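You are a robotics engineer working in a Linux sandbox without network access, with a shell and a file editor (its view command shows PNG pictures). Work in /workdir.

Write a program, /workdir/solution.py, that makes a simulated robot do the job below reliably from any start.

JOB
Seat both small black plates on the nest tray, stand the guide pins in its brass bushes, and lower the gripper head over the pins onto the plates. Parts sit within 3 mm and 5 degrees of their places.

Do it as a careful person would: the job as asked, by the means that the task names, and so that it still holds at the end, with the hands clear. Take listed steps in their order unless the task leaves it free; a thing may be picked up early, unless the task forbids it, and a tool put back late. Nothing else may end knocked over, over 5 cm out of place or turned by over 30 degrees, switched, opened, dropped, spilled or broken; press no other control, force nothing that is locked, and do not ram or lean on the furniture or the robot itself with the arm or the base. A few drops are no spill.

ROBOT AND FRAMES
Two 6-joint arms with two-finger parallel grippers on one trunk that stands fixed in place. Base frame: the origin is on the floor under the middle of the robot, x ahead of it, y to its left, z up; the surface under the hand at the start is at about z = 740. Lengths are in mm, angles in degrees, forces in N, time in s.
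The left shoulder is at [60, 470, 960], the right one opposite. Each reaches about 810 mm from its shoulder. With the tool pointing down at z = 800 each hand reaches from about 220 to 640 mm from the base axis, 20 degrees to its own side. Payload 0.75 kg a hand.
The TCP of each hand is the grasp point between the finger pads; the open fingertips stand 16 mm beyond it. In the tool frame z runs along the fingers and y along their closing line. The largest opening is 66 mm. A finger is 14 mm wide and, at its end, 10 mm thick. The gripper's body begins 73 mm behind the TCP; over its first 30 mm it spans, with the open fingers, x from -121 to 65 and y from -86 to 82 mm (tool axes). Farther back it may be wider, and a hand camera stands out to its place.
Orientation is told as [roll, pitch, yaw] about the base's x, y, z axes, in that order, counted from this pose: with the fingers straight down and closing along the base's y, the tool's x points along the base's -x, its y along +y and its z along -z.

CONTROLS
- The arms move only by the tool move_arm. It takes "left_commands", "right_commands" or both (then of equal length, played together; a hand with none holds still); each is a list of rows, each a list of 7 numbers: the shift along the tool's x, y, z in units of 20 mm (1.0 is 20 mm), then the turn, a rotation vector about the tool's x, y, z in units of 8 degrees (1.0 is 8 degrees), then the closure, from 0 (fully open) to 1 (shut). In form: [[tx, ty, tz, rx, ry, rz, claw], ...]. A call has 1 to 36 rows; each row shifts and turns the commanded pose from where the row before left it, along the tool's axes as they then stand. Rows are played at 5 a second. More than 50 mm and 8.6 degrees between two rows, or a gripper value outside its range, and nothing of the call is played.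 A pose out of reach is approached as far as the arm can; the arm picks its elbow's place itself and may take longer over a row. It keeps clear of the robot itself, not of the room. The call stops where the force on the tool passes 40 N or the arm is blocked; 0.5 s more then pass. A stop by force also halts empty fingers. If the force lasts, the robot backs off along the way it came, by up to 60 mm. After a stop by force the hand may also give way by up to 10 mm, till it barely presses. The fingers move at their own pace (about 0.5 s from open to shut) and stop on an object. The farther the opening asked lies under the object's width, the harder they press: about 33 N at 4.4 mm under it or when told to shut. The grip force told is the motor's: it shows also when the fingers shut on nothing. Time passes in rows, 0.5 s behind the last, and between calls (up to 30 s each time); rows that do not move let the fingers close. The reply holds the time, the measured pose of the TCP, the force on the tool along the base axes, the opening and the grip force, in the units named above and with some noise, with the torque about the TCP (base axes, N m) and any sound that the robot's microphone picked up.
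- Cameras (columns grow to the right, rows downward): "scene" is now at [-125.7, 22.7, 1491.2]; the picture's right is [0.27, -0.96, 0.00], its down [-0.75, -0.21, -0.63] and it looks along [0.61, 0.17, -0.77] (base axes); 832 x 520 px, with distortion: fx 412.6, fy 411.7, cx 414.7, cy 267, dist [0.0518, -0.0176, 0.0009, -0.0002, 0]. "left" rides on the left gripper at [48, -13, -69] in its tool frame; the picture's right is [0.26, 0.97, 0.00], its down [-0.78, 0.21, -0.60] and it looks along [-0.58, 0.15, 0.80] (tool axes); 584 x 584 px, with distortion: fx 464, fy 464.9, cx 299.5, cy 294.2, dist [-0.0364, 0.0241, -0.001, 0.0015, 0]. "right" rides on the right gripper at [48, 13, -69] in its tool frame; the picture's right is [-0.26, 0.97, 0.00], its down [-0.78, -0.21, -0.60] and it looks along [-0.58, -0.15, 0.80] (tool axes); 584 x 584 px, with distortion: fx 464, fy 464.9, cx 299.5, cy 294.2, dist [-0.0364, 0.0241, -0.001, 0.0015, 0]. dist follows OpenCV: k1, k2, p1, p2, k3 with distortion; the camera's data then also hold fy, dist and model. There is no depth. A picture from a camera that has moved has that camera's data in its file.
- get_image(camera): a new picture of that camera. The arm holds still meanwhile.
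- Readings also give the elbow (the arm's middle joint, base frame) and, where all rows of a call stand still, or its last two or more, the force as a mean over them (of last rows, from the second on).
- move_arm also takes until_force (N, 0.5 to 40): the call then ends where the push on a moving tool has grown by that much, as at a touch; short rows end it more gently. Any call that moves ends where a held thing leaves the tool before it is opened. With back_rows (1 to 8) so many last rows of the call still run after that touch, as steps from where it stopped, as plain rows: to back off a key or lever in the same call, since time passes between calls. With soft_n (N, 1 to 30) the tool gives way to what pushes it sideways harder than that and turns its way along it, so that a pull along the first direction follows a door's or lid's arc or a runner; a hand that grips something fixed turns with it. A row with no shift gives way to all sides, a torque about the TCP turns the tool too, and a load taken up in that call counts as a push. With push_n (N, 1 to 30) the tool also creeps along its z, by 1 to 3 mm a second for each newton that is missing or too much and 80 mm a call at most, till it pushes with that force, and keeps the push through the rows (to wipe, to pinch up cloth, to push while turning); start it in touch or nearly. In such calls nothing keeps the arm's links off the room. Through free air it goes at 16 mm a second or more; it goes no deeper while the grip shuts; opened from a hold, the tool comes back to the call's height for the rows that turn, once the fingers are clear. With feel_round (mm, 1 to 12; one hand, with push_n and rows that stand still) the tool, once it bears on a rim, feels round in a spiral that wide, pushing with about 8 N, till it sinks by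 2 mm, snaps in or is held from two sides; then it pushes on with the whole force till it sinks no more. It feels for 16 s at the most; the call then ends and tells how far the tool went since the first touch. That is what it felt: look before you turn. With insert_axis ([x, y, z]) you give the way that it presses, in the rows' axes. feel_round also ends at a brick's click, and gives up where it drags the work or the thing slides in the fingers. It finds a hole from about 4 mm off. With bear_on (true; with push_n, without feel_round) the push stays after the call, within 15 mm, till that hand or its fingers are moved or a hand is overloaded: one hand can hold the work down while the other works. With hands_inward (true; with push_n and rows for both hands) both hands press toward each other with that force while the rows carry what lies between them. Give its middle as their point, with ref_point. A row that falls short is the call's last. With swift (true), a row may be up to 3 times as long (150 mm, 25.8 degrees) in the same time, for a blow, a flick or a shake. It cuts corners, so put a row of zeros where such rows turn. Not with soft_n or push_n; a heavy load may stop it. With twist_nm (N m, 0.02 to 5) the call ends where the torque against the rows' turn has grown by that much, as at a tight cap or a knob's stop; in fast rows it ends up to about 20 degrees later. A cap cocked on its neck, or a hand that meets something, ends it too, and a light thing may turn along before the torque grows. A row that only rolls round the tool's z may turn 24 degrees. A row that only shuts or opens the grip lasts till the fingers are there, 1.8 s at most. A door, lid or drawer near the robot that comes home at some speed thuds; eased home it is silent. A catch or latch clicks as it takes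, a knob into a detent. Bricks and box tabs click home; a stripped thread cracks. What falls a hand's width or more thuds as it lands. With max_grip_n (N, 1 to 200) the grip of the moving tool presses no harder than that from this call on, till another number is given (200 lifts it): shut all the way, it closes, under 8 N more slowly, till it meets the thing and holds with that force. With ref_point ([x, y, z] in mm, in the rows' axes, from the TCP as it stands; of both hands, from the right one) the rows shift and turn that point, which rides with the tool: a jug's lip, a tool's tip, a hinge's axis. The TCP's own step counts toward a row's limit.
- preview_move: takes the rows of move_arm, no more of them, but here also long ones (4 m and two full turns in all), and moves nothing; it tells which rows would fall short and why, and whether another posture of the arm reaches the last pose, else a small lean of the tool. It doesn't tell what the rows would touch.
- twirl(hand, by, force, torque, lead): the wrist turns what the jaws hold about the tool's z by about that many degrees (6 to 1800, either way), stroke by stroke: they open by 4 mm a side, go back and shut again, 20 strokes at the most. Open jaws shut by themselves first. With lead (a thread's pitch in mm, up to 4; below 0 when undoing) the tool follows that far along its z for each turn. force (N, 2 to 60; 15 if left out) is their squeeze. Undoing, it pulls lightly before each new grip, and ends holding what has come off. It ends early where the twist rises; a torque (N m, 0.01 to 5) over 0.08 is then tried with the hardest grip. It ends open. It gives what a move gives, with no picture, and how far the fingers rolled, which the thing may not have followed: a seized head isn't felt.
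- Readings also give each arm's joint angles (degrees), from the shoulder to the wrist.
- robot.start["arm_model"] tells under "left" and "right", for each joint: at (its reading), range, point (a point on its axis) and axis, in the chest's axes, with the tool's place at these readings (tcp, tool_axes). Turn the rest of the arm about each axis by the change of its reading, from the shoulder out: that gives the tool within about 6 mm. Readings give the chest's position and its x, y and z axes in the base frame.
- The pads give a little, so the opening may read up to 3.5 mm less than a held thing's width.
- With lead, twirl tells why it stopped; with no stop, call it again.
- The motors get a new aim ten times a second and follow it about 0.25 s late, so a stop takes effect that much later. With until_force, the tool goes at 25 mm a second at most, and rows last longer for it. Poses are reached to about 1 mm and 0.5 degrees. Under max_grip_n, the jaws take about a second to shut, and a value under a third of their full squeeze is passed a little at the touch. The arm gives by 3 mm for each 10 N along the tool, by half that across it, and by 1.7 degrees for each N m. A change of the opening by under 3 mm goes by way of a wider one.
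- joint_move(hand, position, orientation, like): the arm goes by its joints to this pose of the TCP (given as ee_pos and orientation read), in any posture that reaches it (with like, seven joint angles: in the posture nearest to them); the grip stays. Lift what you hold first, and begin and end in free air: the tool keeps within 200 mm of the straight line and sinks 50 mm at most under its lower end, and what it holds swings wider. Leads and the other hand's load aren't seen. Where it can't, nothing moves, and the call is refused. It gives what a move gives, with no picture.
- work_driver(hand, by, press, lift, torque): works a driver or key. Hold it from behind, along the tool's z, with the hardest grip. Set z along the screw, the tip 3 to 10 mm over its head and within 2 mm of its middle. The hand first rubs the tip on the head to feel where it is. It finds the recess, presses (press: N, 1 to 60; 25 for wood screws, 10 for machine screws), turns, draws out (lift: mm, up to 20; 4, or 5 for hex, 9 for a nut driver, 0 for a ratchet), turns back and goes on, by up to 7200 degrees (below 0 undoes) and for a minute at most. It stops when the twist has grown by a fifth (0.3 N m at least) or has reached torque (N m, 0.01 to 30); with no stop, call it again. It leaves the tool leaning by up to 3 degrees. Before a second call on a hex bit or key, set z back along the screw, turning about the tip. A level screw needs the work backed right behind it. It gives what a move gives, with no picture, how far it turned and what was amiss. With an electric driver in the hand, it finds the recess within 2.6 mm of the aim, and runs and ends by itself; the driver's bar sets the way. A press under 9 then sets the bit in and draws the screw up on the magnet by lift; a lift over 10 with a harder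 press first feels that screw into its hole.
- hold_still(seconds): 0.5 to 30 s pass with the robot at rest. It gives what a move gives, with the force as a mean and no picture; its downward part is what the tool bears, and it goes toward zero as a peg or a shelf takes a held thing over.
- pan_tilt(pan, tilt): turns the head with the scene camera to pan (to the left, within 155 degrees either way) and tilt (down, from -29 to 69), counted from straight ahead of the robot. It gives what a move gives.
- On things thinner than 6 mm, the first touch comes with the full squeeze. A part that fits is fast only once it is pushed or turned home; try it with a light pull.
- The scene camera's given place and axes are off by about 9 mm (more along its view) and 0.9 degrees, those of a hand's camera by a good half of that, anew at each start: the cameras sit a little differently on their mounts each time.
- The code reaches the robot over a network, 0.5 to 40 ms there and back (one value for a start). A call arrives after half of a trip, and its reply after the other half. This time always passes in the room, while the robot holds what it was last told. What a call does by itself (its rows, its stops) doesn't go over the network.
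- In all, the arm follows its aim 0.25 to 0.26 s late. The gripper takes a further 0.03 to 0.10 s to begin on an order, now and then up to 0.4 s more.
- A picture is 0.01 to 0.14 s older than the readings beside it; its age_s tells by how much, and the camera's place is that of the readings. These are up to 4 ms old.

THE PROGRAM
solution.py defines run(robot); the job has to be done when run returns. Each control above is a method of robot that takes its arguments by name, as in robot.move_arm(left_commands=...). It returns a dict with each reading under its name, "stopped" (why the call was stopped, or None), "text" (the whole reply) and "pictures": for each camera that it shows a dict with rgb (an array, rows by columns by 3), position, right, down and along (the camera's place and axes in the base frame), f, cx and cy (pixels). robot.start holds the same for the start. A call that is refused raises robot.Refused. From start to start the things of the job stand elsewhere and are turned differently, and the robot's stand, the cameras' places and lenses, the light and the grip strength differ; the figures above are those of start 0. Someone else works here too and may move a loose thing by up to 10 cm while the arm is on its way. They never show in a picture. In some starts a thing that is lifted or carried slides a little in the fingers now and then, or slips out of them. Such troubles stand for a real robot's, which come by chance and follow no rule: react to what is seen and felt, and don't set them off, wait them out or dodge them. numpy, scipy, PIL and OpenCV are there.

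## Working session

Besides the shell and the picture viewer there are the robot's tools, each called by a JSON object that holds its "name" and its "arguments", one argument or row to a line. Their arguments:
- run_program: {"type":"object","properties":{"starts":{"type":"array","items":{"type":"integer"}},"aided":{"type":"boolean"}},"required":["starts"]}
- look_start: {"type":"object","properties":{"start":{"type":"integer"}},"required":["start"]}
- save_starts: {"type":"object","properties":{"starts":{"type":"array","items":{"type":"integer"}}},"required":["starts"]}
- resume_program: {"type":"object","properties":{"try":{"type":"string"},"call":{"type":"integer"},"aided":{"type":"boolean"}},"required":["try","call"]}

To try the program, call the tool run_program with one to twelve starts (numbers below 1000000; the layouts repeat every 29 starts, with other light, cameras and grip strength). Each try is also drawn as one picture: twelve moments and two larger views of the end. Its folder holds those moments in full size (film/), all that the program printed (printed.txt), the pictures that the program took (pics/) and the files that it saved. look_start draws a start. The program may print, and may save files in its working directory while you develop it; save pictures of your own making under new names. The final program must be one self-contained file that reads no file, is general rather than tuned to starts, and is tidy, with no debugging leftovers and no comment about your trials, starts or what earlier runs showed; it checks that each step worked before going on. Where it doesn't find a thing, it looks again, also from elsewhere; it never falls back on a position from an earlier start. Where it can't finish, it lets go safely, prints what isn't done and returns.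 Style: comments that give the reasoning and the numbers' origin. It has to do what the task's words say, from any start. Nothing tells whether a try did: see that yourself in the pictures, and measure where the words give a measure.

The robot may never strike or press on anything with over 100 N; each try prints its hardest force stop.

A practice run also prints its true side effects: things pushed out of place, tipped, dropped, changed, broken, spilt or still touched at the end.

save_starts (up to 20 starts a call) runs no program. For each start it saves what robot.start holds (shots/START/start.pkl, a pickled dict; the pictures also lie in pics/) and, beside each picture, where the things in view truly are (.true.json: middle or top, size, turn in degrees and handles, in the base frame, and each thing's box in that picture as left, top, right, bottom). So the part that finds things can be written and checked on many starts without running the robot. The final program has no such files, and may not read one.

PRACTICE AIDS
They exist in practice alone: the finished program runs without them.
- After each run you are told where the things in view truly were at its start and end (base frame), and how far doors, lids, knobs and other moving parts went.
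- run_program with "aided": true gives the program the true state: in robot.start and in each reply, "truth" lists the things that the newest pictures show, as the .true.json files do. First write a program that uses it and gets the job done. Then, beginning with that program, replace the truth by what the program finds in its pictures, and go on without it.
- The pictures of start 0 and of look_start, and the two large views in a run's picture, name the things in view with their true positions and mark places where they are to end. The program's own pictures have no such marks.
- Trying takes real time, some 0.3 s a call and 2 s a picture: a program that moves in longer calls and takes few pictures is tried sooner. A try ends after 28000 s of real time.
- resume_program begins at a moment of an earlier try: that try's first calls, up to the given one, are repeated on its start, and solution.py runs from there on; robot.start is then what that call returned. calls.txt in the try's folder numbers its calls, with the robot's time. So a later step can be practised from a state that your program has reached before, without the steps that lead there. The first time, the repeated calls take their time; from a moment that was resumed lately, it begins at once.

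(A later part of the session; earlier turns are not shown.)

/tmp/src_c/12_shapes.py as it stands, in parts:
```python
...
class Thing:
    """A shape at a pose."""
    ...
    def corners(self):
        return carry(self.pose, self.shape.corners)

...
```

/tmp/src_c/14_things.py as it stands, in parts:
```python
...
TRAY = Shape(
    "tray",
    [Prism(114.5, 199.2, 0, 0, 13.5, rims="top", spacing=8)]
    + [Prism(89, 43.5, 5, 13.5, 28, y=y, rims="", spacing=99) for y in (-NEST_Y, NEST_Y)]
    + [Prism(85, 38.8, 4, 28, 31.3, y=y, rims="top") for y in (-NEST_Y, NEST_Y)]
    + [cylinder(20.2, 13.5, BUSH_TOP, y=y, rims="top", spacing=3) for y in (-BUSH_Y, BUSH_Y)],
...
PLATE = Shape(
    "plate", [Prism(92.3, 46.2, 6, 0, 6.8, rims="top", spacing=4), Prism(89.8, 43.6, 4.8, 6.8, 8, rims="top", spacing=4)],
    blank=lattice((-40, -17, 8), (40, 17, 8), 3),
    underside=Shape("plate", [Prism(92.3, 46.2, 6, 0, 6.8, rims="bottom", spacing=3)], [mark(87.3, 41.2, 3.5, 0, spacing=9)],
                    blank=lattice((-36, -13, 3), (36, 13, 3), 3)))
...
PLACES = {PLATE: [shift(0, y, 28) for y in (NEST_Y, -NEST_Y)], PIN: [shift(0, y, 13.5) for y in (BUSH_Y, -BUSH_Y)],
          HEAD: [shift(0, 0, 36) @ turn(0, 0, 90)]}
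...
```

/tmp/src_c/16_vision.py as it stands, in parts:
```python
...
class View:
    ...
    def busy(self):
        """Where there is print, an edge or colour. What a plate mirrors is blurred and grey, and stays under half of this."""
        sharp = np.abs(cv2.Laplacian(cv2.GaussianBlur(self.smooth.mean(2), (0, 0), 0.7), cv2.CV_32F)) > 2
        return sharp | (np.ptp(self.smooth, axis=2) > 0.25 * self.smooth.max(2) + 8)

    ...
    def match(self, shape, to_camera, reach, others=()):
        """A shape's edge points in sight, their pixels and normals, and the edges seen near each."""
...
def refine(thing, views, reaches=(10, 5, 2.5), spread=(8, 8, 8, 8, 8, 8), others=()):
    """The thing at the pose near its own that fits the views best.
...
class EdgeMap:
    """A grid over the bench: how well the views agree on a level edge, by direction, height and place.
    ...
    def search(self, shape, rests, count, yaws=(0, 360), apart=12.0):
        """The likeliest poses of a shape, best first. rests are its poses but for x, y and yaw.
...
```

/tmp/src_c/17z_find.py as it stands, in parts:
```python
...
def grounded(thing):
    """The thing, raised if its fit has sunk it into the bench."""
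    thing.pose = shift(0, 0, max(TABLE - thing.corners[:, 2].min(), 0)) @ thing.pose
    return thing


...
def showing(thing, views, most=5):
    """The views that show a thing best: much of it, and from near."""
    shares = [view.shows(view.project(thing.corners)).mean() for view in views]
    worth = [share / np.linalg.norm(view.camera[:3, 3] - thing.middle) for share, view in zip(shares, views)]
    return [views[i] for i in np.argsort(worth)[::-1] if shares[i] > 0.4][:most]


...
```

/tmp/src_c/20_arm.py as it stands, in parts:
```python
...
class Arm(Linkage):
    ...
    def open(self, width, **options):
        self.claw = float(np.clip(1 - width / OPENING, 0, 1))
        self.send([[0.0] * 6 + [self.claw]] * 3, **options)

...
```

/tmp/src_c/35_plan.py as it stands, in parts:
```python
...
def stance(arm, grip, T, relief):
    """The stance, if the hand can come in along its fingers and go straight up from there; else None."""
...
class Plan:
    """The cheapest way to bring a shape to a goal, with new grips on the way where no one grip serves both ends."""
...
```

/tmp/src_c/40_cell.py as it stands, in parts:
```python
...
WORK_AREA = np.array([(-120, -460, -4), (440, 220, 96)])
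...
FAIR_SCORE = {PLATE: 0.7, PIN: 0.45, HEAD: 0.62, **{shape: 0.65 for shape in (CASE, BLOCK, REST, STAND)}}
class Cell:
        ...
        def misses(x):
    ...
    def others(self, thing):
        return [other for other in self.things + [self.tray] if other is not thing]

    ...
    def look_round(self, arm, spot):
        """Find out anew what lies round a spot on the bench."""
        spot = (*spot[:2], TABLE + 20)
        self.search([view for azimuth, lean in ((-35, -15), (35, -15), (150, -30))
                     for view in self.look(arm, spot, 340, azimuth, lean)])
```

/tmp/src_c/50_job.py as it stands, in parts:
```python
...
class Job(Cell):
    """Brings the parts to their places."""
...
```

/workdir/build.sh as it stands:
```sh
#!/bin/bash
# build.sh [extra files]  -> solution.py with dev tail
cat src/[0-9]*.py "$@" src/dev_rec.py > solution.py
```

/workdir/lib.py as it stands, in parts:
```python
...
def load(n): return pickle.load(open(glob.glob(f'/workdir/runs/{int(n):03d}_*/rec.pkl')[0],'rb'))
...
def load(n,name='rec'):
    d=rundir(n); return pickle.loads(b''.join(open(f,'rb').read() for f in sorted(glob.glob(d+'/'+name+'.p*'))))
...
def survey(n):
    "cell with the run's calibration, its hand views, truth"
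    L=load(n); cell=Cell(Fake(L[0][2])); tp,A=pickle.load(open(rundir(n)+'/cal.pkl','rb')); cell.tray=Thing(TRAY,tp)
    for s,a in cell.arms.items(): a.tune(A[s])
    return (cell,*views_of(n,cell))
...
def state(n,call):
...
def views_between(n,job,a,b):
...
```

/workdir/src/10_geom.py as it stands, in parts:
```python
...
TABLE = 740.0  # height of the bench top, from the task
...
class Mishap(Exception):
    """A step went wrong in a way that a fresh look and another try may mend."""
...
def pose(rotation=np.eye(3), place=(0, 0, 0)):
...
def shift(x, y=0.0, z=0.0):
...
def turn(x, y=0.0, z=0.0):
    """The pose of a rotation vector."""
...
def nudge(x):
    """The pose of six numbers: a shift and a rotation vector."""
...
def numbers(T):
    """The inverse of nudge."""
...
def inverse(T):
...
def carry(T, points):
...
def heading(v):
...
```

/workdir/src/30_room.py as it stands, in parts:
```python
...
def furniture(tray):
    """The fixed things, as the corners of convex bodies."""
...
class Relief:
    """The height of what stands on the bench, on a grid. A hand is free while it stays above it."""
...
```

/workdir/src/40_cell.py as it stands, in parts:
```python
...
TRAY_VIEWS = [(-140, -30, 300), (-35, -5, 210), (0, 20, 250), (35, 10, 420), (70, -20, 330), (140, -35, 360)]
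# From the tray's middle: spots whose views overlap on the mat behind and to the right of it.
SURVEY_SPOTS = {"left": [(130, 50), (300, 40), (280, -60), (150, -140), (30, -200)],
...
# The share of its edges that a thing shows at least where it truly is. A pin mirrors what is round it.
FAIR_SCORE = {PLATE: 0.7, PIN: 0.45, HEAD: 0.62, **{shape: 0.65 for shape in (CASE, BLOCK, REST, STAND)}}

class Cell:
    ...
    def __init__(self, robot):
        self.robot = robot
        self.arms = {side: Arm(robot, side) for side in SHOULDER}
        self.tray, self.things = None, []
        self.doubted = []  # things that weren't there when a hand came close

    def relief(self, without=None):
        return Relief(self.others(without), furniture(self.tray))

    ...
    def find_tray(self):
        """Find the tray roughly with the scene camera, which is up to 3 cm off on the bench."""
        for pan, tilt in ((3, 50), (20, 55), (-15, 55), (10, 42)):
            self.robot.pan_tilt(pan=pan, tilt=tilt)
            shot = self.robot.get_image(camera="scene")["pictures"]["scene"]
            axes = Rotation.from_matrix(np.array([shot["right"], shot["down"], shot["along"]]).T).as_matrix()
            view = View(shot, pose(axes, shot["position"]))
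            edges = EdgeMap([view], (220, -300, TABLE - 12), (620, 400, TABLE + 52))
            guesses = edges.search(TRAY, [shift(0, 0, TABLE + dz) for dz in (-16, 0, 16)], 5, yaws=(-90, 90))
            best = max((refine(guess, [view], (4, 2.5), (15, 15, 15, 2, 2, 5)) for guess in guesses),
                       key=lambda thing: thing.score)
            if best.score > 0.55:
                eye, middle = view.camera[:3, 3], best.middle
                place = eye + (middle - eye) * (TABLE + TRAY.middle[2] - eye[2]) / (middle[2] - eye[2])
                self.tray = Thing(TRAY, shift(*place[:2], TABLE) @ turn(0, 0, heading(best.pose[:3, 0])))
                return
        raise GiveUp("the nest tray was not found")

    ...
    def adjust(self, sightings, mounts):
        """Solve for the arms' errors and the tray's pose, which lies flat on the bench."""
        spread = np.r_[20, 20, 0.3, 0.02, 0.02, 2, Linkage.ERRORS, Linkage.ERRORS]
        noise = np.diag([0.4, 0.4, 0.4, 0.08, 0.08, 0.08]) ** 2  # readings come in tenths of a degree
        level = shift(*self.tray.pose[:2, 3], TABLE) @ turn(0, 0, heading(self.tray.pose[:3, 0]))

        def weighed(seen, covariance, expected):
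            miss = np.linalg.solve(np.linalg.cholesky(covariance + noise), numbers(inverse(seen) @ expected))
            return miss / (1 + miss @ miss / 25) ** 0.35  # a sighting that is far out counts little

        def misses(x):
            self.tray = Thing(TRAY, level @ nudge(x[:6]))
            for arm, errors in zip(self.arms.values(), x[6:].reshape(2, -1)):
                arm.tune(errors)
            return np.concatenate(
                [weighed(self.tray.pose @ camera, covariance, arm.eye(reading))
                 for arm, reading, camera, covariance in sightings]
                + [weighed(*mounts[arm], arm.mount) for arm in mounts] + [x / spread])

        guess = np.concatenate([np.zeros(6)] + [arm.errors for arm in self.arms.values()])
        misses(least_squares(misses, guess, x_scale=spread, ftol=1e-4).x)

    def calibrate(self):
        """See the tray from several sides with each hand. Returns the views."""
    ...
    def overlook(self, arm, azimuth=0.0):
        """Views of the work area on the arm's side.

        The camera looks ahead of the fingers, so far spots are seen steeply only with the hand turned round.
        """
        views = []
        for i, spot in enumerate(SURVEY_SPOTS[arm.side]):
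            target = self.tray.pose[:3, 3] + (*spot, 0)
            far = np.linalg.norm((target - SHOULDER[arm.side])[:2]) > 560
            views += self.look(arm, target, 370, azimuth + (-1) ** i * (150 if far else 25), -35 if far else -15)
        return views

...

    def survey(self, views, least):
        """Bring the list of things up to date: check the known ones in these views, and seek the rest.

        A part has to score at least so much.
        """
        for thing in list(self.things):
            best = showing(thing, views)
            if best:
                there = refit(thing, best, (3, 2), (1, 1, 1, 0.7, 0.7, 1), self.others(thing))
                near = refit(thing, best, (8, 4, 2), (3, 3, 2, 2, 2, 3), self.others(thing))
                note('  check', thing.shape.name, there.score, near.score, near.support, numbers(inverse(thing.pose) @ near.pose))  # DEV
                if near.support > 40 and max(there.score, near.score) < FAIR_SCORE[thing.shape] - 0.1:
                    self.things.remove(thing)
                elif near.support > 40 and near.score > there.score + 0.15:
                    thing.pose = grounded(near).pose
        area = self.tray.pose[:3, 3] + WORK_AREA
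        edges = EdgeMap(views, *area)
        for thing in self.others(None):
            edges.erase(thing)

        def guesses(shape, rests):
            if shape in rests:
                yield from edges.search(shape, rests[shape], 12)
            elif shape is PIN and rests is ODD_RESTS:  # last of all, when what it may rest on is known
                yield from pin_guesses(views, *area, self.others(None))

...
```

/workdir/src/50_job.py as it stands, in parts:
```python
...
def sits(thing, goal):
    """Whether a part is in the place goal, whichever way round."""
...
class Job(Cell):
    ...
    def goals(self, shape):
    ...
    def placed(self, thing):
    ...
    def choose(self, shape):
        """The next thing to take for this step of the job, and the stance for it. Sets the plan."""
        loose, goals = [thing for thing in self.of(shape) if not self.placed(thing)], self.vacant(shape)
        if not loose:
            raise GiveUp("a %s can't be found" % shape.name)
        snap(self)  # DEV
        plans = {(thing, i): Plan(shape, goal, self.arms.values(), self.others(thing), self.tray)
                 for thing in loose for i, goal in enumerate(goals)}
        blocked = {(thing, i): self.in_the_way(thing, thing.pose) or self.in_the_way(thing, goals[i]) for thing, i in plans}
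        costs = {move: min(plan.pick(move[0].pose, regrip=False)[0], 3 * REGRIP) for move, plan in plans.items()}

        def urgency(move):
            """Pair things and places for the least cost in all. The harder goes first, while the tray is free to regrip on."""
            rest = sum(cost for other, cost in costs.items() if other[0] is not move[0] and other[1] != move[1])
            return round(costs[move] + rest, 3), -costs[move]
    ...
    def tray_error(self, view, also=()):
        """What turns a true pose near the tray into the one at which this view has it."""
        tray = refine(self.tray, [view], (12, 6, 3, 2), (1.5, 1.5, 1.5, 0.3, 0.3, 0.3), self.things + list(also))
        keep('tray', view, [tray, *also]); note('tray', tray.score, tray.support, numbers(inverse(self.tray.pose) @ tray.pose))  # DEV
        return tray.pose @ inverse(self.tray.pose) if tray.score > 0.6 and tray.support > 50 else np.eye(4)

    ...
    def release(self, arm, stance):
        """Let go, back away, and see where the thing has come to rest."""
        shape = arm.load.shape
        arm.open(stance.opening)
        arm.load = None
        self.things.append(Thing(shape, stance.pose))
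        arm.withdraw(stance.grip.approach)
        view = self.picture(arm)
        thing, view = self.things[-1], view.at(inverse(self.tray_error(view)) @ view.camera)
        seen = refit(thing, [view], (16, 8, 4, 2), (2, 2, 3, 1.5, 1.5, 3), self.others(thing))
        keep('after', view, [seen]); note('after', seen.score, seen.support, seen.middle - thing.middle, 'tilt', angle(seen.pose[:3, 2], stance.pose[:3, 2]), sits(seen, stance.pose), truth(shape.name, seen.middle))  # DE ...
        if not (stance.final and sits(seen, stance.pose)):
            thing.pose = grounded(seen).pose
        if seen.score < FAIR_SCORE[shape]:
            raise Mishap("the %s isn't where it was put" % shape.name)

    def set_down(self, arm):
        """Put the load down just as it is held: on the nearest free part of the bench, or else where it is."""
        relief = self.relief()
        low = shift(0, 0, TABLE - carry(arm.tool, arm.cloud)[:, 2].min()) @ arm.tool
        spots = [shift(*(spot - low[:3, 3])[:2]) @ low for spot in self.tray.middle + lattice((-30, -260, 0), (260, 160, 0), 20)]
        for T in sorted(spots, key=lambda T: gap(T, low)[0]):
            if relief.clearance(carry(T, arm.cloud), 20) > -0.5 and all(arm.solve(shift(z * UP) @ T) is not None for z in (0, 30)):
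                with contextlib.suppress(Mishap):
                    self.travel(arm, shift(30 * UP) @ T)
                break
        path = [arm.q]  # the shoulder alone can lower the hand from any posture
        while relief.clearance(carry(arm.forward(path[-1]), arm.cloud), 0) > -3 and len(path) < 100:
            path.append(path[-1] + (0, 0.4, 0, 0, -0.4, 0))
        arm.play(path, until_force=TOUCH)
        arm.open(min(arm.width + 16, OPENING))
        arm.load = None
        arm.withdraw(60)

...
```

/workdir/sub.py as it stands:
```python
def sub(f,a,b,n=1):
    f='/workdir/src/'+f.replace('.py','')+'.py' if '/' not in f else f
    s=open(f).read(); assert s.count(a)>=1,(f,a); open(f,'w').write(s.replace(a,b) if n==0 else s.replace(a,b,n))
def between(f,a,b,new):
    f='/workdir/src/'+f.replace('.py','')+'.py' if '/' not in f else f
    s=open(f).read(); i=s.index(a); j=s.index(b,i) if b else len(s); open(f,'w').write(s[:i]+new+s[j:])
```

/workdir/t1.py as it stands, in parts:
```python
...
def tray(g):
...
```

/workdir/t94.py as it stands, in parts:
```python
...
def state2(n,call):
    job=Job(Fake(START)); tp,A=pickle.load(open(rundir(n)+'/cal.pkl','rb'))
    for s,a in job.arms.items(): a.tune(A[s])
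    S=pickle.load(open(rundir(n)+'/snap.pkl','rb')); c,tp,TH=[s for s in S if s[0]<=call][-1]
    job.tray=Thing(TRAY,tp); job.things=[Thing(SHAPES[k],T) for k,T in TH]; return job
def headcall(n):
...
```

```bash
cd /workdir && cat > /tmp/a.py <<'E'
import glob,re,numpy as np
np.set_printoptions(suppress=True,precision=2,linewidth=190)
R=[]
for f in sorted(glob.glob('runs/0[2-4]*/log.txt')):
    if int(f[6:8])<24: continue
    L=open(f).read().split('\n')
    for i,l in enumerate(L):
        m=re.match(r'\[(\d+)\] tray ([\d.]+) (\d+) \[(.*)\]',l)
        if m: R.append([float(m[2]),int(m[3]),'after' in L[i+1],*map(float,m[4].split())])
R=np.array(R); print(len(R))
for a in (0,1):
  for lo,hi in ((0,15),(15,30),(30,50),(50,80),(80,999)):
    for s0,s1 in ((0,.45),(.45,.6),(.6,.75),(.75,1.1)):
        S=R[(R[:,2]==a)&(R[:,1]>=lo)&(R[:,1]<hi)&(R[:,0]>=s0)&(R[:,0]<s1)]
        if len(S): d=np.linalg.norm(S[:,3:5],axis=1); print('after' if a else 'before',lo,hi,s0,len(S),'xy rms %.1f max %.1f  z rms %.1f'%(np.sqrt((d**2).mean()),d.max(),np.sqrt((S[:,5]**2).mean())))
E
python /tmp/a.py; grep -h "no longer where" runs/0[2-4]*/log.txt | sed 's/.*MISHAP//' | sort | uniq -c; cat src/17z_find.py
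```

```text
605
before 0 15 0 36 xy rms 0.1 max 0.8  z rms 0.0
before 0 15 0.45 19 xy rms 0.5 max 0.9  z rms 0.2
before 0 15 0.6 13 xy rms 0.5 max 0.9  z rms 0.4
before 15 30 0.45 11 xy rms 0.8 max 1.3  z rms 0.4
before 15 30 0.6 17 xy rms 0.6 max 1.1  z rms 0.3
before 15 30 0.75 20 xy rms 0.5 max 1.2  z rms 0.4
before 30 50 0.45 9 xy rms 0.9 max 1.4  z rms 0.5
before 30 50 0.6 30 xy rms 0.8 max 1.8  z rms 0.6
before 30 50 0.75 4 xy rms 0.3 max 0.4  z rms 0.3
before 50 80 0.45 2 xy rms 1.8 max 2.3  z rms 0.6
before 50 80 0.6 71 xy rms 0.6 max 1.4  z rms 0.5
before 50 80 0.75 44 xy rms 0.6 max 1.4  z rms 0.4
before 80 999 0.45 1 xy rms 0.9 max 0.9  z rms 1.5
before 80 999 0.6 7 xy rms 0.7 max 1.1  z rms 0.5
before 80 999 0.75 27 xy rms 0.5 max 1.2  z rms 0.5
after 0 15 0 32 xy rms 0.2 max 0.8  z rms 0.0
after 0 15 0.45 8 xy rms 0.6 max 0.9  z rms 0.4
after 0 15 0.6 4 xy rms 0.4 max 0.4  z rms 0.1
after 15 30 0.6 1 xy rms 0.7 max 0.7  z rms 0.5
after 15 30 0.75 3 xy rms 0.6 max 0.8  z rms 0.1
after 30 50 0.6 7 xy rms 0.9 max 1.3  z rms 0.6
after 30 50 0.75 33 xy rms 0.6 max 1.2  z rms 0.4
after 50 80 0.45 7 xy rms 0.6 max 1.2  z rms 0.3
after 50 80 0.6 40 xy rms 0.7 max 1.9  z rms 0.5
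after 50 80 0.75 80 xy rms 0.8 max 1.9  z rms 0.6
after 80 999 0.6 6 xy rms 0.5 max 0.9  z rms 0.3
after 80 999 0.75 73 xy rms 0.7 max 1.6  z rms 0.4
      2  the head is no longer where it was
      4  the pin is no longer where it was
     68  the plate is no longer where it was
      1 [121] EXP the plate is no longer where it was
      1 [78] EXP the plate is no longer where it was


# ---------------------------------------------------------------- finding things

def resting(shape, height, about_x=0.0, about_y=0.0):
    """A shape's pose with its middle at a height over the bench, and tilted."""
    return shift(0, 0, TABLE + height) @ turn(about_x, about_y, 0) @ shift(-shape.middle)


# How each thing may lie. A plate may be propped on a rib or a case by its end or by its side.
RESTS = {
    HEAD: [resting(HEAD, 45.4), resting(HEAD, 49, 0, 5), resting(HEAD, 53), resting(HEAD, 20, 90)],
    PLATE: [resting(PLATE, z) for z in (4, 20)] + [resting(PLATE, 12, 0, 11), resting(PLATE, 16, 0, 17),
                                                   resting(PLATE, 13, 21), resting(PLATE, 8, 8)],
    **{shape: [shift(0, 0, TABLE)] for shape in (BLOCK, CASE, REST, STAND)}}
# And after a fall: anyhow on the tray or on other things.
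ODD_RESTS = {
    HEAD: [resting(HEAD, z, *tilt) for z in (24, 32, 40, 50, 58) for tilt in ((90, 0), (70, 0), (110, 0), (90, 10), (90, -10))]
    + [resting(HEAD, z, *tilt) for z in (52, 60, 68, 76, 82) for tilt in ((0, 0), (0, 12), (20, 0))],
    PLATE: [resting(PLATE, z, *tilt) for z in range(12, 45, 4) for tilt in ((0, 0), (0, 10), (0, 22), (15, 0), (35, 0))]}


def grounded(thing):
    """The thing, raised if its fit has sunk it into the bench."""
    thing.pose = shift(0, 0, max(TABLE - thing.corners[:, 2].min(), 0)) @ thing.pose
    return thing


def homes(shape, things):
    """The poses in which these things house a part: its places on the tray, and for a pin the block's holes."""
    return ([tray.pose @ place for tray in things if tray.shape is TRAY for place in PLACES.get(shape, ())]
            + [block.pose @ hole for block in things if block.shape is BLOCK and shape is PIN for hole in HOLES])


def astray(thing, others):
    """Whether it is a pin that is neither in the block nor in a bush."""
    return thing.shape is PIN and all(np.linalg.norm(carry(home, PIN.middle) - thing.middle) > 10 for home in homes(PIN, others))


def refit(thing, views, reaches, spread, others):
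    """Like refine, but a pin that is astray is fitted by its gleam."""
    return refine_pin(thing, views, others) if astray(thing, others) else refine(thing, views, reaches, spread, others)


def either_way_up(thing, views, reaches, spread, others):
    """Like refit. A plate has one outline from both sides, so if it fits poorly it is tried the other way up.

    Taken for the wrong way up, a plate's top scores about 0.25 less, but its underside hardly less at all.
    In doubt it stays as it was thought to be.
    """
    fits = [refit(thing, views, reaches, spread, others)]
    if thing.shape is PLATE and fits[0].score < 0.86:
        fits.append(refine(Thing(PLATE, thing.pose @ FLIP), views, reaches, spread, others))
    return max(fits, key=lambda found: found.score + 0.1 * (found.pose[2, 2] < 0) + 0.03 * (found is fits[0]))


def showing(thing, views, most=5):
    """The views that show a thing best: much of it, and from near."""
    shares = [view.shows(view.project(thing.corners)).mean() for view in views]
    worth = [share / np.linalg.norm(view.camera[:3, 3] - thing.middle) for share, view in zip(shares, views)]
    return [views[i] for i in np.argsort(worth)[::-1] if shares[i] > 0.4][:most]


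def find(guesses, views, others, doubted, least):
    """The thing that fits the views best, or None if no guess leads to one that scores at least so much.

    Real things score 0.7 to 0.98, and mistaken ones seldom over 0.6. Where a mistake was made before, it takes more.
    """
    best = None
    for guess in guesses:
        near = showing(guess, views)
        if least < 0.85 and near:
            spread = (6, 6, 4, 8, 8, 6) if guess.shape in PLACES else (6, 6, 1, 0.3, 0.3, 6)
            found = either_way_up(guess, near, (8, 4, 2), spread, others)
            sunk = min(other.shape.distance(carry(inverse(other.pose), found.cloud)) for other in others) < -5
            sights = unit(found.middle - [view.camera[:3, 3] for view in near])  # along these it can't be told from another
            same = [other for other in others + doubted if other.shape is guess.shape
                    and np.linalg.norm(np.cross(sights, other.middle - found.middle), axis=1).max() < 8]
            merit = found.score - 0.12 * len(same)
            if merit > least and found.support > 80 and not sunk and all(other in doubted for other in same):
                best, least = found, merit
    return best
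```

```bash
cd /workdir && cat > /tmp/a.py <<'E'
import glob,pickle,numpy as np
for d in sorted(glob.glob('runs/0*')):
    F=sorted(glob.glob(d+'/rec.p*'))
    if not F or int(d[5:8])<20: continue
    try: L=pickle.loads(b''.join(open(f,'rb').read() for f in F))
    except Exception as e: continue
    first=None
    for c,(n,k,r) in enumerate(L):
        if n=='move_arm' and any(row[6]>0.99 for rows in k.values() if isinstance(rows,list) and isinstance(rows[0],list) for row in rows): first=c; break
    seen={}; out=[]
    for c,(n,k,r) in enumerate(L):
        if n not in('get_image','start'): continue
        for t in r.get('truth',[]):
            if 'mailer' in t['name'] or 'plug' in t['name'] or 'centre' not in t: continue
            if first and c>first and t['name'] in('small black plate','guide pin','gripper head'): continue
            P=seen.setdefault(t['name'],[]); p=np.array(t['centre'])
            if all(np.linalg.norm(p-q)>6 for q in P):
                P.append(p)
                if len(P)>(2 if t['name'] in('small black plate','guide pin','case') else 1): out.append((c,t['name'],t['centre']))
    print(d[5:].replace('_start','.'),out[:3] or '',end='; ')
E
python /tmp/a.py; sed -n '/^class EdgeMap/,$p' src/16_vision.py
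```

```text
020.4 ; 021.4 ; 022.17 ; 022.4 ; 023.0 ; 025.0 ; 029.13 ; 029.18 ; 029.19 ; 029.9 ; 036.28 ; 037.24 ; 037.28 ; 039.28 ; 039.30 ; 039.32 ; 039.33 ; 039.35 ; 039.41 ; 039.46 [(115, 'pin block', [332.0, -30.0, 752.0])]; 040.30 ; 040.32 ; 040.35 ; 041.28 [(220, 'piping chart', [781.0, 366.0, 860.0]), (259, 'piping chart', [776.0, 370.0, 860.0])]; 041.39 ; 041.57 [(245, 'piping chart', [781.0, 366.0, 860.0]), (254, 'piping chart', [772.0, 369.0, 860.0])]; 042.12 ; 042.39 [(156, 'small black plate', [429.0, -87.0, 744.0])]; 042.57 [(367, 'piping chart', [779.0, 368.0, 860.0])]; 042.9 ; class EdgeMap:
    """A grid over the bench: how well the views agree on a level edge, by direction, height and place.

    An edge in a picture may lie at any height along its line of sight, but only at its true
    height does it fall into the same cell from all sides.
    """
    CELL = np.array([3.0, 3.0, 4.0])
    DIRECTIONS = 16

    def __init__(self, views, low, high):
        self.low = np.array(low, float)
        self.count = np.ceil((high - self.low) / self.CELL).astype(int) + 1
        nx, ny, nz = self.count
        centres = self.low + self.CELL * np.moveaxis(np.mgrid[:nx:2, :ny:2, :nz], 0, -1)
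        total, seen = np.zeros((self.DIRECTIONS, nx, ny, nz), "f4"), np.full((nx, ny, nz), 0.8, "f4")
        for view in views:
            total += self.edges(view)
            seen += view.shows(view.project(centres)).repeat(2, 0).repeat(2, 1)[:nx, :ny]
        # Print and clutter have edges in all directions; taking off the mean keeps them from fitting anything.
        total = (total - total.mean(0)) / seen
        self.grid = np.ascontiguousarray(np.moveaxis(100 * total, 3, 1)).astype("i2")

    def edges(self, view):
        dx, dy = (cv2.Sobel(view.smooth, cv2.CV_32F, *order) for order in ((1, 0), (0, 1)))
        thin = cv2.Canny(dx.astype("i2"), dy.astype("i2"), 4 * FAINTEST_EDGE, 8 * FAINTEST_EDGE, L2gradient=True)
        v, u = np.nonzero(thin * view.clear)
        colour = (dx[v, u] ** 2 + dy[v, u] ** 2).argmax(1)
        pixels, tangents = np.c_[u, v], unit(np.c_[-dy[v, u, colour], dx[v, u, colour]])
        rays = view.rays(pixels)
        direction = self.direction(np.cross(np.cross(rays, view.rays(pixels + tangents)), UP))
        eye, heights = view.camera[:3, 3], self.low[2] + self.CELL[2] * np.arange(self.count[2])
        length = (heights[:, None] - eye[2]) / np.minimum(rays[:, 2], -1e-3)
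        cells = np.round((eye + length[..., None] * rays - self.low) / self.CELL).astype(int)
        inside = ((cells >= 0) & (cells < self.count)).all(2) & (length > 0)
        hits = np.zeros((self.DIRECTIONS, *self.count), "u1")
        hits[(np.broadcast_to(direction, inside.shape)[inside], *cells[inside].T)] = 100
        flat = hits.reshape(-1, *self.count[1:])
        hits = np.maximum(flat, cv2.dilate(flat, np.ones((3, 3))) // 10 * 7).reshape(hits.shape)
        hits = np.maximum(hits, np.maximum(np.roll(hits, 1, 0), np.roll(hits, -1, 0)) // 10 * 7)
        return hits * np.float32(0.01)

    def direction(self, tangents):
        half_turns = np.arctan2(tangents[:, 1], tangents[:, 0]) / np.pi
        return np.round(half_turns * self.DIRECTIONS).astype(int) % self.DIRECTIONS

    def erase(self, thing):
        """Take out the edges of a thing that is known."""
        for solid in thing.shape.solids:
            cells = np.round((carry(thing.pose, solid.corners) - self.low) / self.CELL).astype("i4")
            inside = cv2.fillConvexPoly(np.zeros(self.count[:2], "u1"), cv2.convexHull(cells[:, 1::-1].copy()), 1)
            self.grid[:, max(cells[:, 2].min() - 3, 0):cells[:, 2].max() + 1, cv2.dilate(inside, None) > 0] = 0

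    def search(self, shape, rests, count, yaws=(0, 360), apart=12.0):
        """The likeliest poses of a shape, best first. rests are its poses but for x, y and yaw.

        Its edges count in four groups, one for each side, and all have to fit: else any long
        line, such as a mat's border, would pass for half a thing.
        """
        size = np.linalg.norm(shape.corners - shape.middle, axis=1).max()
        pad, (nx, ny, nz) = int(size / self.CELL[0]) + 2, self.count
        grid = np.pad(self.grid, ((0, 0), (0, 0), (pad, pad), (pad, pad)))
        best, which, tried = np.zeros((nx, ny), "f4"), np.zeros((nx, ny), int), []
        for rest in rests:
            rest = shift(-carry(rest, shape.middle) * (1, 1, 0)) @ rest
            points, tangents, _ = shape.edges(carry(inverse(rest), (0, 0, 3000)))
            points, tangents = carry(rest, points), tangents @ rest[:3, :3].T
            sides = np.where(np.abs(tangents[:, 0]) > 0.7, points[:, 1] > 0, 2 + (points[:, 0] > 0))
            groups = [np.flatnonzero((sides == side) & (np.abs(tangents[:, 2]) < 0.5)) for side in range(4)]
            groups = [group[::len(group) // 22 + 1] for group in groups if len(group)]
            for yaw in np.arange(*yaws, np.degrees(1.6 * self.CELL[0] / size)):
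                T, product = turn(0, 0, yaw), np.ones((nx, ny), "f4")
                cells = np.round((carry(T, points) - UP * self.low[2]) / self.CELL).astype(int) + (pad, pad, 0)
                directions = self.direction(tangents @ T[:3, :3].T)
                for group in groups:
                    total = np.zeros((nx, ny), "i2")
                    for (x, y, z), d in zip(cells[group].tolist(), directions[group].tolist()):
                        if 0 <= z < nz:
                            total += grid[d, z, x:x + nx, y:y + ny]
                    product *= np.maximum(total * np.float32(0.01 / len(group)), 0) + 0.03
                product **= 1 / len(groups)
                which[product > best] = len(tried)
                np.maximum(best, product, out=best)
                tried.append(T @ rest)
        found = []
        for _ in range(count):
            x, y = map(int, np.unravel_index(best.argmax(), best.shape))
            place = shift(*(self.low + self.CELL * (x, y, 0))[:2])
            found.append(Thing(shape, place @ tried[which[x, y]], best[x, y]))
            cv2.circle(best, (y, x), int(apart / self.CELL[0]), 0, -1)
        return found
```

```bash
cd /workdir && cat > /tmp/a.py <<'E'
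from lib import *
for n,name in (('42.57','piping'),('42.39','piping'),('42.9','piping'),('39.46','pin block')):
    L=load(n); last=None
    for c,(m,k,r) in enumerate(L):
        if m not in('get_image','start'): continue
        for t in r.get('truth',[]):
            if name in t['name'] and (t['centre'],t['yaw'])!=last: last=(t['centre'],t['yaw']); print(n,c,last,t['tilt'],end='; ')
    print()
E
python - < /tmp/a.py; W=120 ./lg.sh 39.46 "PLAN|MISHAP|shut|EXP" | head -8; grep -n "tray" src/35_plan.py src/30_room.py | cut -c1-170; sed -n '/^def fit(/,/^class EdgeMap/p' src/16_vision.py
```

```text
42.57 338 ([790.0, 360.0, 860.0], -91.0) 0; 42.57 350 ([790.0, 364.0, 860.0], -93.0) 0; 42.57 367 ([779.0, 368.0, 860.0], -97.0) 0; 
42.39 426 ([799.0, 373.0, 860.0], -91.0) 0; 
42.9 236 ([789.0, 455.0, 860.0], -90.0) 0; 
39.46 0 ([332.0, -13.0, 752.0], -91.0) 0; 39.46 115 ([332.0, -30.0, 752.0], -93.0) 0; 
[73] PLAN pin 0 0.04 ('left', 12, 1, 28)
[87] shut 11.10 [-1.6  0.4 -3.7] [ 3.9 -7.4  1.1]
[92] PLAN pin 0 0.00 ('left', 12, 1, 28)
[105] shut 11.20 [-0.   1.1 -4. ] [ 2.3 -6.7  0.2]
src/35_plan.py:152:    def __init__(self, shape, goal, arms, others, tray):
src/35_plan.py:153:        self.shape, self.goal, self.others, self.tray = shape, goal, others, tray
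src/35_plan.py:154:        self.relief = Relief(others, furniture(tray))
src/35_plan.py:159:        """Poses where the thing can be left: on the bench, or a plate also across the tray's bosses or the rest's ribs."""
src/35_plan.py:164:            T = shift(*self.tray.pose[:2, 3] + (x, y), 0) @ turn(0, 0, yaw) @ rest
src/35_plan.py:170:            if firm and points[:, 0].min() > self.tray.pose[0, 3] - 85 and self.relief.clearance(points, 10) > -0.5:
src/30_room.py:6:# What stands round the work area, as boxes (x from, x to, y from, y to, height) from the tray's middle,
src/30_room.py:14:def furniture(tray):
src/30_room.py:17:    return ([body + (*tray.pose[:2, 3], TABLE) for body in bodies]
def fit(shape, views, placed, spread, reaches, others=()):
    """Pull a shape's edges onto those in the views. Returns the best numbers x and their covariance.

    placed(x) gives the shape's pose in each camera, and x is expected to be zero within spread.
    Edges are sought within each of the reaches (pixels) in turn. A bevel or a shadow puts a
    second edge beside the right one, so each round climbs from many starts and keeps the best.
    """
    x, prior = np.zeros(len(spread)), np.diag(1 / np.array(spread, float) ** 2)
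    starts = np.random.default_rng(0).normal(size=(24, len(x))) * np.linspace(0, 1.5, 24)[:, None] ** 0.5
    for reach in reaches:
        poses, parts = [placed(x + 1e-3 * e) for e in np.eye(len(x))], []
        for i, (view, T) in enumerate(zip(views, placed(x))):
            points, pixels, normals, offsets, clear = view.match(shape, T, reach, others)
            moved = np.array([view.project(points, p[i]) for p in poses]) - pixels
            parts.append([a[clear[:, 0] > 0] for a in ((moved * normals).sum(2).T / 1e-3, offsets, clear)])
        J, offsets, clear = (np.vstack(part).astype("f4") for part in zip(*parts))
        width, worth = max(reach / 5, 0.6), 0.2  # neighbouring points err alike: five are worth one
        scatter = np.linalg.inv(J.T @ J * len(x) / (len(J) + 1) / (0.4 * reach) ** 2 + prior)
        steps = starts @ np.linalg.cholesky(scatter).T
        climb = np.linalg.inv(0.7 * worth * J.T @ J / width ** 2 + prior)
        for _ in range(12):
            misses = (offsets.T[:, None] - steps.astype("f4") @ J.T) / np.float32(width)
            likely = clear.T[:, None] * np.exp(-0.5 * np.minimum(misses ** 2, 40))
            total = likely.sum(0) + np.float32(0.15)  # a point may also have no edge of its own
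            merit = worth * np.log(total).sum(1) - 0.5 * (x + steps) ** 2 @ prior.diagonal()
            steps = steps + (worth / width * ((likely * misses).sum(0) / total) @ J - (x + steps) @ prior) @ climb
        x = x + steps[merit.argmax()]
    weight = 1 - 0.15 / total[merit.argmax()]
    return x, np.linalg.inv(J.T @ (J * weight[:, None]) + prior)


def agreement(thing, views, others=()):
    """The share of a thing's edge points in sight that lie on an edge in the views, and their number.

    Blank points that are busy count against it: a nest or a case has much the outline of a plate,
    but a fifth of its face or more is busy.
    """
    hits, marred = [], []
    for view in views:
        to_camera = inverse(view.camera) @ thing.pose
        offsets, clear = view.match(thing.shape, to_camera, 2.0, others)[3:]
        hits += list(((np.abs(offsets) < 1) & (clear > 0)).any(1))
        marred += list(view.marred(thing.shape, to_camera, others))
    return sum(hits) / (len(hits) + 5) - 1.5 * sum(marred) / (len(marred) + 100), len(hits)


def refine(thing, views, reaches=(10, 5, 2.5), spread=(8, 8, 8, 8, 8, 8), others=()):
    """The thing at the pose near its own that fits the views best.

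    Of several views each may be aimed a little off, as the joint readings are rounded.
    """
    pivot, slack = shift(thing.middle), [0.15, 0.15] * len(views) if len(views) > 1 else []

    def moved(x):
        return pivot @ nudge(x) @ inverse(pivot) @ thing.pose

    def cameras(x):
        return [view.camera @ turn(*x[6 + 2 * i:8 + 2 * i], 0) if slack else view.camera for i, view in enumerate(views)]

    x, _ = fit(thing.shape, views, lambda x: [inverse(camera) @ moved(x) for camera in cameras(x)],
               [*spread, *slack], reaches, others)
    found = Thing(thing.shape, moved(x))
    found.score, found.support = agreement(found, [view.at(camera) for view, camera in zip(views, cameras(x))], others)
    return found


class EdgeMap:
```

```bash
cd /workdir && cat > /tmp/e.py <<'E'
from sub import *
sub('30_room',"from the tray's middle,\n","from where the tray first stands,\n")
sub('30_room','def furniture(tray):','def furniture(origin):')
sub('30_room','[body + (*tray.pose[:2, 3], TABLE) for body in bodies]','[body + origin for body in bodies]')
sub('35_plan','def __init__(self, shape, goal, arms, others, tray):\n        self.shape, self.goal, self.others, self.tray = shape, goal, others, tray\n        self.relief = Relief(others, furniture(tray))',
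 'def __init__(self, shape, goal, arms, others, origin):\n        self.shape, self.goal, self.others, self.origin = shape, goal, others, origin\n        self.relief = Relief(others, furniture(origin))')
sub('35_plan','shift(*self.tray.pose[:2, 3] + (x, y), 0)','shift(*self.origin[:2] + (x, y), 0)')
sub('35_plan','self.tray.pose[0, 3] - 85','self.origin[0] - 85')
sub('40_cell',"# From the tray's middle: spots","# From where the tray first stands: spots")
sub('40_cell','''        self.tray, self.things = None, []
''','''        self.tray, self.things = None, []
        self.origin = None  # where the tray first stands
''')
sub('40_cell','furniture(self.tray))','furniture(self.origin))')
sub('40_cell','''                self.tray = Thing(TRAY, shift(*place[:2], TABLE) @ turn(0, 0, heading(best.pose[:3, 0])))
''','''                self.origin = np.array([*place[:2], TABLE])
                self.tray = Thing(TRAY, shift(self.origin) @ turn(0, 0, heading(best.pose[:3, 0])))
''')
sub('40_cell','''        misses(least_squares(misses, guess, x_scale=spread, ftol=1e-4).x)
''','''        misses(least_squares(misses, guess, x_scale=spread, ftol=1e-4).x)
        self.origin = np.array([*self.tray.pose[:2, 3], TABLE])
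''')
sub('40_cell','target = self.tray.pose[:3, 3] + (*spot, 0)','target = self.origin + (*spot, 0)')
sub('40_cell','''    def survey(self, views, least):''','''    def follow_tray(self, views, edges):
        """The tray is loose, and may have been nudged or moved with what is on it."""
        def fitted(guess):
            near = showing(guess, views)
            return refine(guess, near, (12, 6, 3, 2), (6, 6, 1, 0.2, 0.2, 3), self.things) if near else Thing(TRAY, guess.pose)

        seen = fitted(self.tray)
        note('  check tray', seen.score, seen.support, numbers(inverse(self.tray.pose) @ seen.pose))  # DEV
        if seen.score < FAIR_SCORE[TRAY]:
            seen = max(map(fitted, edges.search(TRAY, [shift(0, 0, TABLE)], 5, (-90, 90))), key=lambda tray: tray.score)
            note('  sought tray', seen.score, seen.support, numbers(inverse(self.tray.pose) @ seen.pose))  # DEV
        x, y, _, _, _, yaw = numbers(inverse(self.tray.pose) @ seen.pose)
        if seen.score > FAIR_SCORE[TRAY] and seen.support > 150 and math.hypot(x, y, 1.5 * yaw) > 1.3:
            move = self.tray.pose @ nudge((x, y, 0, 0, 0, yaw)) @ inverse(self.tray.pose)
            note('TRAY MOVED', x, y, yaw)  # DEV
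            for thing in self.things + [self.tray]:
                if (np.abs(carry(inverse(self.tray.pose), thing.middle)) < TRAY.corners.max(0))[:2].all():
                    thing.pose = move @ thing.pose

    def survey(self, views, least):''')
sub('40_cell','''        for thing in list(self.things):
            best = showing(thing, views)''','''        area = self.origin + WORK_AREA
        edges = EdgeMap(views, *area)
        self.follow_tray(views, edges)
        for thing in list(self.things):
            best = showing(thing, views)''')
sub('40_cell','''        area = self.tray.pose[:3, 3] + WORK_AREA
        edges = EdgeMap(views, *area)
        for thing in self.others(None):''','''        for thing in self.others(None):''')
sub('40_cell','FAIR_SCORE = {PLATE: 0.7,','FAIR_SCORE = {TRAY: 0.55, PLATE: 0.7,')
sub('50_job','self.others(thing), self.tray)','self.others(thing), self.origin)',0)
sub('50_job','for spot in self.tray.middle + lattice','for spot in self.origin + lattice')
sub('50_job','if tray.score > 0.6 and tray.support > 50 else','if tray.score > 0.45 and tray.support > 15 else')
sub('50_job','''        if not (stance.final and sits(seen, stance.pose)):
            thing.pose = grounded(seen).pose
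        if seen.score < FAIR_SCORE[shape]:
            raise Mishap("the %s isn't where it was put" % shape.name)
''','''        if not (stance.final and sits(seen, stance.pose)):
            thing.pose = grounded(seen).pose
        if seen.score < FAIR_SCORE[shape]:
            raise Mishap("the %s isn't where it was put" % shape.name)
        if stance.final and not sits(seen, stance.pose):
            raise Mishap("the %s doesn't sit in its place" % shape.name)
        if not self.plan.direct:  # something was amiss on the tray
            self.look_round(arm, self.tray.middle)
''')
E
PYTHONPATH=.:$PYTHONPATH python /tmp/e.py; sed -i 's/job.tray=Thing(TRAY,tp);/job.tray=Thing(TRAY,tp); job.origin=np.array([*tp[:2,3],TABLE]);/; s/cell.tray=Thing(TRAY,tp)/cell.tray=Thing(TRAY,tp); cell.origin=np.array([*tp[:2,3],TABLE])/' lib.py t94.py
cat > t95.py <<'E'
from lib import *
import time
def note(*a): print('   ',*[('%.2f'%x if isinstance(x,float) else x) for x in a])
import lib; lib.note=note
rng=np.random.default_rng(1)
for n,a,b,c in (('42.12',244,254,'all'),('42.57',432,442,'all'),('42.39',301,313,'one'),('42.39',157,169,'none')):
  for d in (0,25,90):
    job=state(n,b if c!='all' else 999); V=views_between(n,job,a,b)
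    if c=='all':
        job.things=[t for t in job.things if t.shape not in PLACES]+[Thing(s,g) for s in PLACES for g in job.goals(s)]
    true=job.tray.pose.copy(); an=rng.uniform(0,6.3); M=true@nudge((d*np.cos(an),d*np.sin(an),0,0,0,d/8))@inverse(true)
    for t in job.things+[job.tray]:
        if t is job.tray or t.shape in PLACES and sits(t,true@PLACES[t.shape][0]) or t.shape in PLACES and sits(t,true@PLACES[t.shape][-1]): t.pose=M@t.pose
    t0=time.time(); job.follow_tray(V,EdgeMap(V,*(job.origin+WORK_AREA))); print(n,len(V),d,numbers(inverse(true)@job.tray.pose),'%.1fs'%(time.time()-t0))
E
python t95.py
```

```text
      check tray 0.93 225 [ 0.11  0.4  -0.27  0.02  0.05  0.07]
42.12 3 0 [ 0. -0.  0.  0.  0. -0.] 1.8s
      check tray 0.30 311 [ 8.17  2.22 -0.26  0.08  0.03 -3.79]
      sought tray 0.30 717 [-23.33   9.01  -0.23  -0.01   0.07  -3.05]
42.12 3 25 [23.92 -7.27  0.   -0.   -0.    3.13] 5.0s
      check tray 0.17 334 [-5.99 -2.14 -0.37 -0.02 -0.   -1.35]
      sought tray 0.28 1060 [-68.34 -61.12  -0.49   0.11   0.11 -11.23]
42.12 3 90 [55.36 70.96  0.   -0.   -0.   11.25] 5.8s
      check tray 0.84 252 [-1.9  -0.9  -0.15  0.    0.01  0.24]
    TRAY MOVED -1.90 -0.90 0.24
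42.57 3 0 [-1.9  -0.9   0.    0.    0.    0.24] 1.8s
      check tray 0.48 313 [ 7.48 -1.38 -0.24 -0.    0.02 -2.91]
      sought tray 0.44 474 [  6.39 -24.36  -0.09  -0.03   0.04  -2.9 ]
42.57 3 25 [-9.59 23.09  0.    0.    0.    3.13] 5.5s
      check tray 0.17 210 [ 0.94 -1.46  0.05 -0.01  0.01  4.06]
      sought tray 0.26 1133 [ 69.23 -56.59   0.27   0.07   0.03 -10.91]
42.57 3 90 [-80.05  41.13   0.     0.     0.    11.25] 5.7s
      check tray 0.92 399 [-0.13  0.52  0.82  0.05 -0.01 -0.01]
42.39 3 0 [-0. -0.  0.  0.  0. -0.] 1.6s
      check tray 0.19 305 [ 2.69 -5.66  0.15  0.07  0.01 -3.06]
      sought tray 0.75 348 [ 20.14 -13.71   0.83   0.05  -0.02  -3.13]
    TRAY MOVED 20.14 -13.71 -3.13
42.39 3 25 [-0.27  0.77  0.    0.   -0.   -0.01] 4.2s
      check tray 0.00 0 [0. 0. 0. 0. 0. 0.]
      sought tray 0.65 405 [ 89.15  11.95   0.92   0.06  -0.02 -11.24]
    TRAY MOVED 89.15 11.95 -11.24
42.39 3 90 [-0.3   0.73  0.   -0.    0.    0.01] 4.0s
      check tray 0.93 893 [ 0.32  0.7   0.39  0.06 -0.   -0.  ]
42.39 3 0 [-0. -0.  0.  0.  0. -0.] 2.0s
      check tray 0.28 995 [-0.22 -3.25 -0.29  0.01  0.05 -3.05]
      sought tray 0.93 893 [ 0.85 25.68  0.39  0.06 -0.   -3.13]
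    TRAY MOVED 0.85 25.68 -3.13
42.39 3 25 [ 0.32  0.71 -0.   -0.   -0.   -0.  ] 5.7s
      check tray 0.12 192 [ 1.85 -4.47  0.05  0.01 -0.01  2.27]
      sought tray 0.93 893 [ 90.33   5.34   0.39   0.06  -0.01 -11.25]
    TRAY MOVED 90.33 5.34 -11.25
42.39 3 90 [ 0.32  0.71  0.   -0.    0.   -0.  ] 5.6s
```

```bash
cd /workdir && cat > /tmp/e.py <<'E'
from sub import *
between('40_cell','''        def fitted(guess):
            near = showing(guess, views)
            return refine(guess, near, (12, 6, 3, 2), (6, 6, 1''','''        seen = fitted(self.tray)''','''        back = inverse(self.tray.pose)
        riders = [thing for thing in self.things if (np.abs(carry(back, thing.middle)) < TRAY.corners.max(0))[:2].all()]

        def fitted(guess):
            near, cover = showing(guess, views), [Thing(thing.shape, guess.pose @ back @ thing.pose) for thing in riders]
            return refine(guess, near, (12, 6, 3, 2), (6, 6, 1, 0.2, 0.2, 3), cover) if near else Thing(TRAY, guess.pose)

''')
between('40_cell','''        x, y, _, _, _, yaw = numbers(''','''    def survey(''','''        x, y, _, _, _, yaw = numbers(back @ seen.pose)
        if seen.score > FAIR_SCORE[TRAY] and seen.support > 150 and math.hypot(x, y, 1.5 * yaw) > 1.3:  # beyond the arms' errors
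            move = self.tray.pose @ nudge((x, y, 0, 0, 0, yaw)) @ back
            note('TRAY MOVED', x, y, yaw)  # DEV
            for thing in riders + [self.tray]:
                thing.pose = move @ thing.pose

''')
E
PYTHONPATH=.:$PYTHONPATH python /tmp/e.py; python t95.py | grep -v "check tray" | cut -c1-90; cat exp_drop.py
```

```text
42.12 3 0 [ 0. -0.  0.  0.  0. -0.] 1.8s
      sought tray 0.93 225 [-23.36   8.97  -0.25   0.02   0.05  -3.06]
    TRAY MOVED -23.36 8.97 -3.06
42.12 3 25 [ 0.11  0.41  0.   -0.   -0.    0.07] 4.7s
      sought tray 0.93 225 [-67.96 -58.41  -0.25   0.02   0.05 -11.18]
    TRAY MOVED -67.96 -58.41 -11.18
42.12 3 90 [ 0.11  0.41  0.   -0.   -0.    0.07] 4.7s
    TRAY MOVED -1.90 -0.90 0.24
42.57 3 0 [-1.9  -0.9   0.    0.    0.    0.24] 1.6s
      sought tray 0.82 243 [  6.33 -24.35  -0.17  -0.02  -0.02  -2.87]
    TRAY MOVED 6.33 -24.35 -2.87
42.57 3 25 [-1.95 -0.89  0.    0.    0.    0.25] 4.4s
      sought tray 0.82 243 [ 68.41 -56.45  -0.17  -0.02  -0.02 -11.  ]
    TRAY MOVED 68.41 -56.45 -11.00
42.57 3 90 [-1.95 -0.89 -0.    0.    0.    0.25] 4.7s
42.39 3 0 [-0. -0.  0.  0.  0. -0.] 1.6s
      sought tray 0.91 292 [ 20.11 -13.72   0.84   0.06  -0.01  -3.12]
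    TRAY MOVED 20.11 -13.72 -3.12
42.39 3 25 [-0.3   0.76  0.    0.    0.    0.01] 3.4s
      sought tray 0.91 292 [ 89.15  11.98   0.84   0.05  -0.02 -11.24]
    TRAY MOVED 89.15 11.98 -11.24
42.39 3 90 [-0.3   0.76  0.   -0.    0.    0.01] 3.2s
42.39 3 0 [-0. -0.  0.  0.  0. -0.] 1.9s
      sought tray 0.93 893 [ 0.85 25.68  0.39  0.06 -0.   -3.13]
    TRAY MOVED 0.85 25.68 -3.13
42.39 3 25 [ 0.32  0.71 -0.   -0.   -0.   -0.  ] 5.3s
      sought tray 0.93 893 [ 90.33   5.34   0.39   0.06  -0.01 -11.25]
    TRAY MOVED 90.33 5.34 -11.25
42.39 3 90 [ 0.32  0.71  0.   -0.    0.   -0.  ] 4.4s


# ---- DEV: let go of things on the way now and then
DROPS={'plate':0.35,'pin':0.9,'head':0.4}
_swing=Arm.swing; _rng=[]; _seen=[]; _left={'plate':1,'pin':2,'head':1}
def swing(self,q,step=40.0):
    if not _rng: _rng.append(np.random.default_rng(int(abs(self.robot.start['left_ee_pos'][0])*10)+SEED))
    r=_rng[0]
    if self.load and self.load not in _seen and _left[self.load.shape.name] and gap(self.tool,self.forward(q))[0]>60 and abs(self.load.pose[2,2])>.7:
        _seen.append(self.load)
        if r.random()<DROPS[self.load.shape.name]:
            _left[self.load.shape.name]-=1
            tilt=(0,0,0,0,-14,0) if self.load.shape is PIN and r.random()<.6 else 0
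            _swing(self,self.q+(q-self.q)*r.uniform(.1,.9)+tilt); note('DROP',self.load.shape.name,carry(self.tool,self.load.middle))
            self.open(min(self.width+8,66)); self.open(0); self.reply['stopped']='dropped'; return False
    return _swing(self,q,step)
Arm.swing=swing
SEED=0
```

```bash
cd /workdir && sed -e "s/DROPS={'plate':0.35,'pin':0.9,'head':0.4}/DROPS={'plate':0.6,'pin':0.0,'head':0.9}/" exp_drop.py > exp_stress.py && cat >> exp_stress.py <<'E'
_pick=Job.pick; _n=[0]
def pick(self,thing,stance):
    _pick(self,thing,stance)
    if self.busy.load:
        _n[0]+=1
        if _n[0]==int(abs(self.robot.start['left_ee_pos'][1])*10)%5+1:
            M=self.tray.pose@nudge((-22,14,0,0,0,4))@inverse(self.tray.pose); note('EXP tray belief moved')
            for t in [t for t in self.things if t.shape in PLACES and self.placed(t)]+[self.tray]: t.pose=M@t.pose
            self.plan=Plan(self.plan.shape,M@self.plan.goal,self.arms.values(),self.others(None),self.origin)
Job.pick=pick
E
./build.sh exp_stress.py
```

```text
(no output)
```

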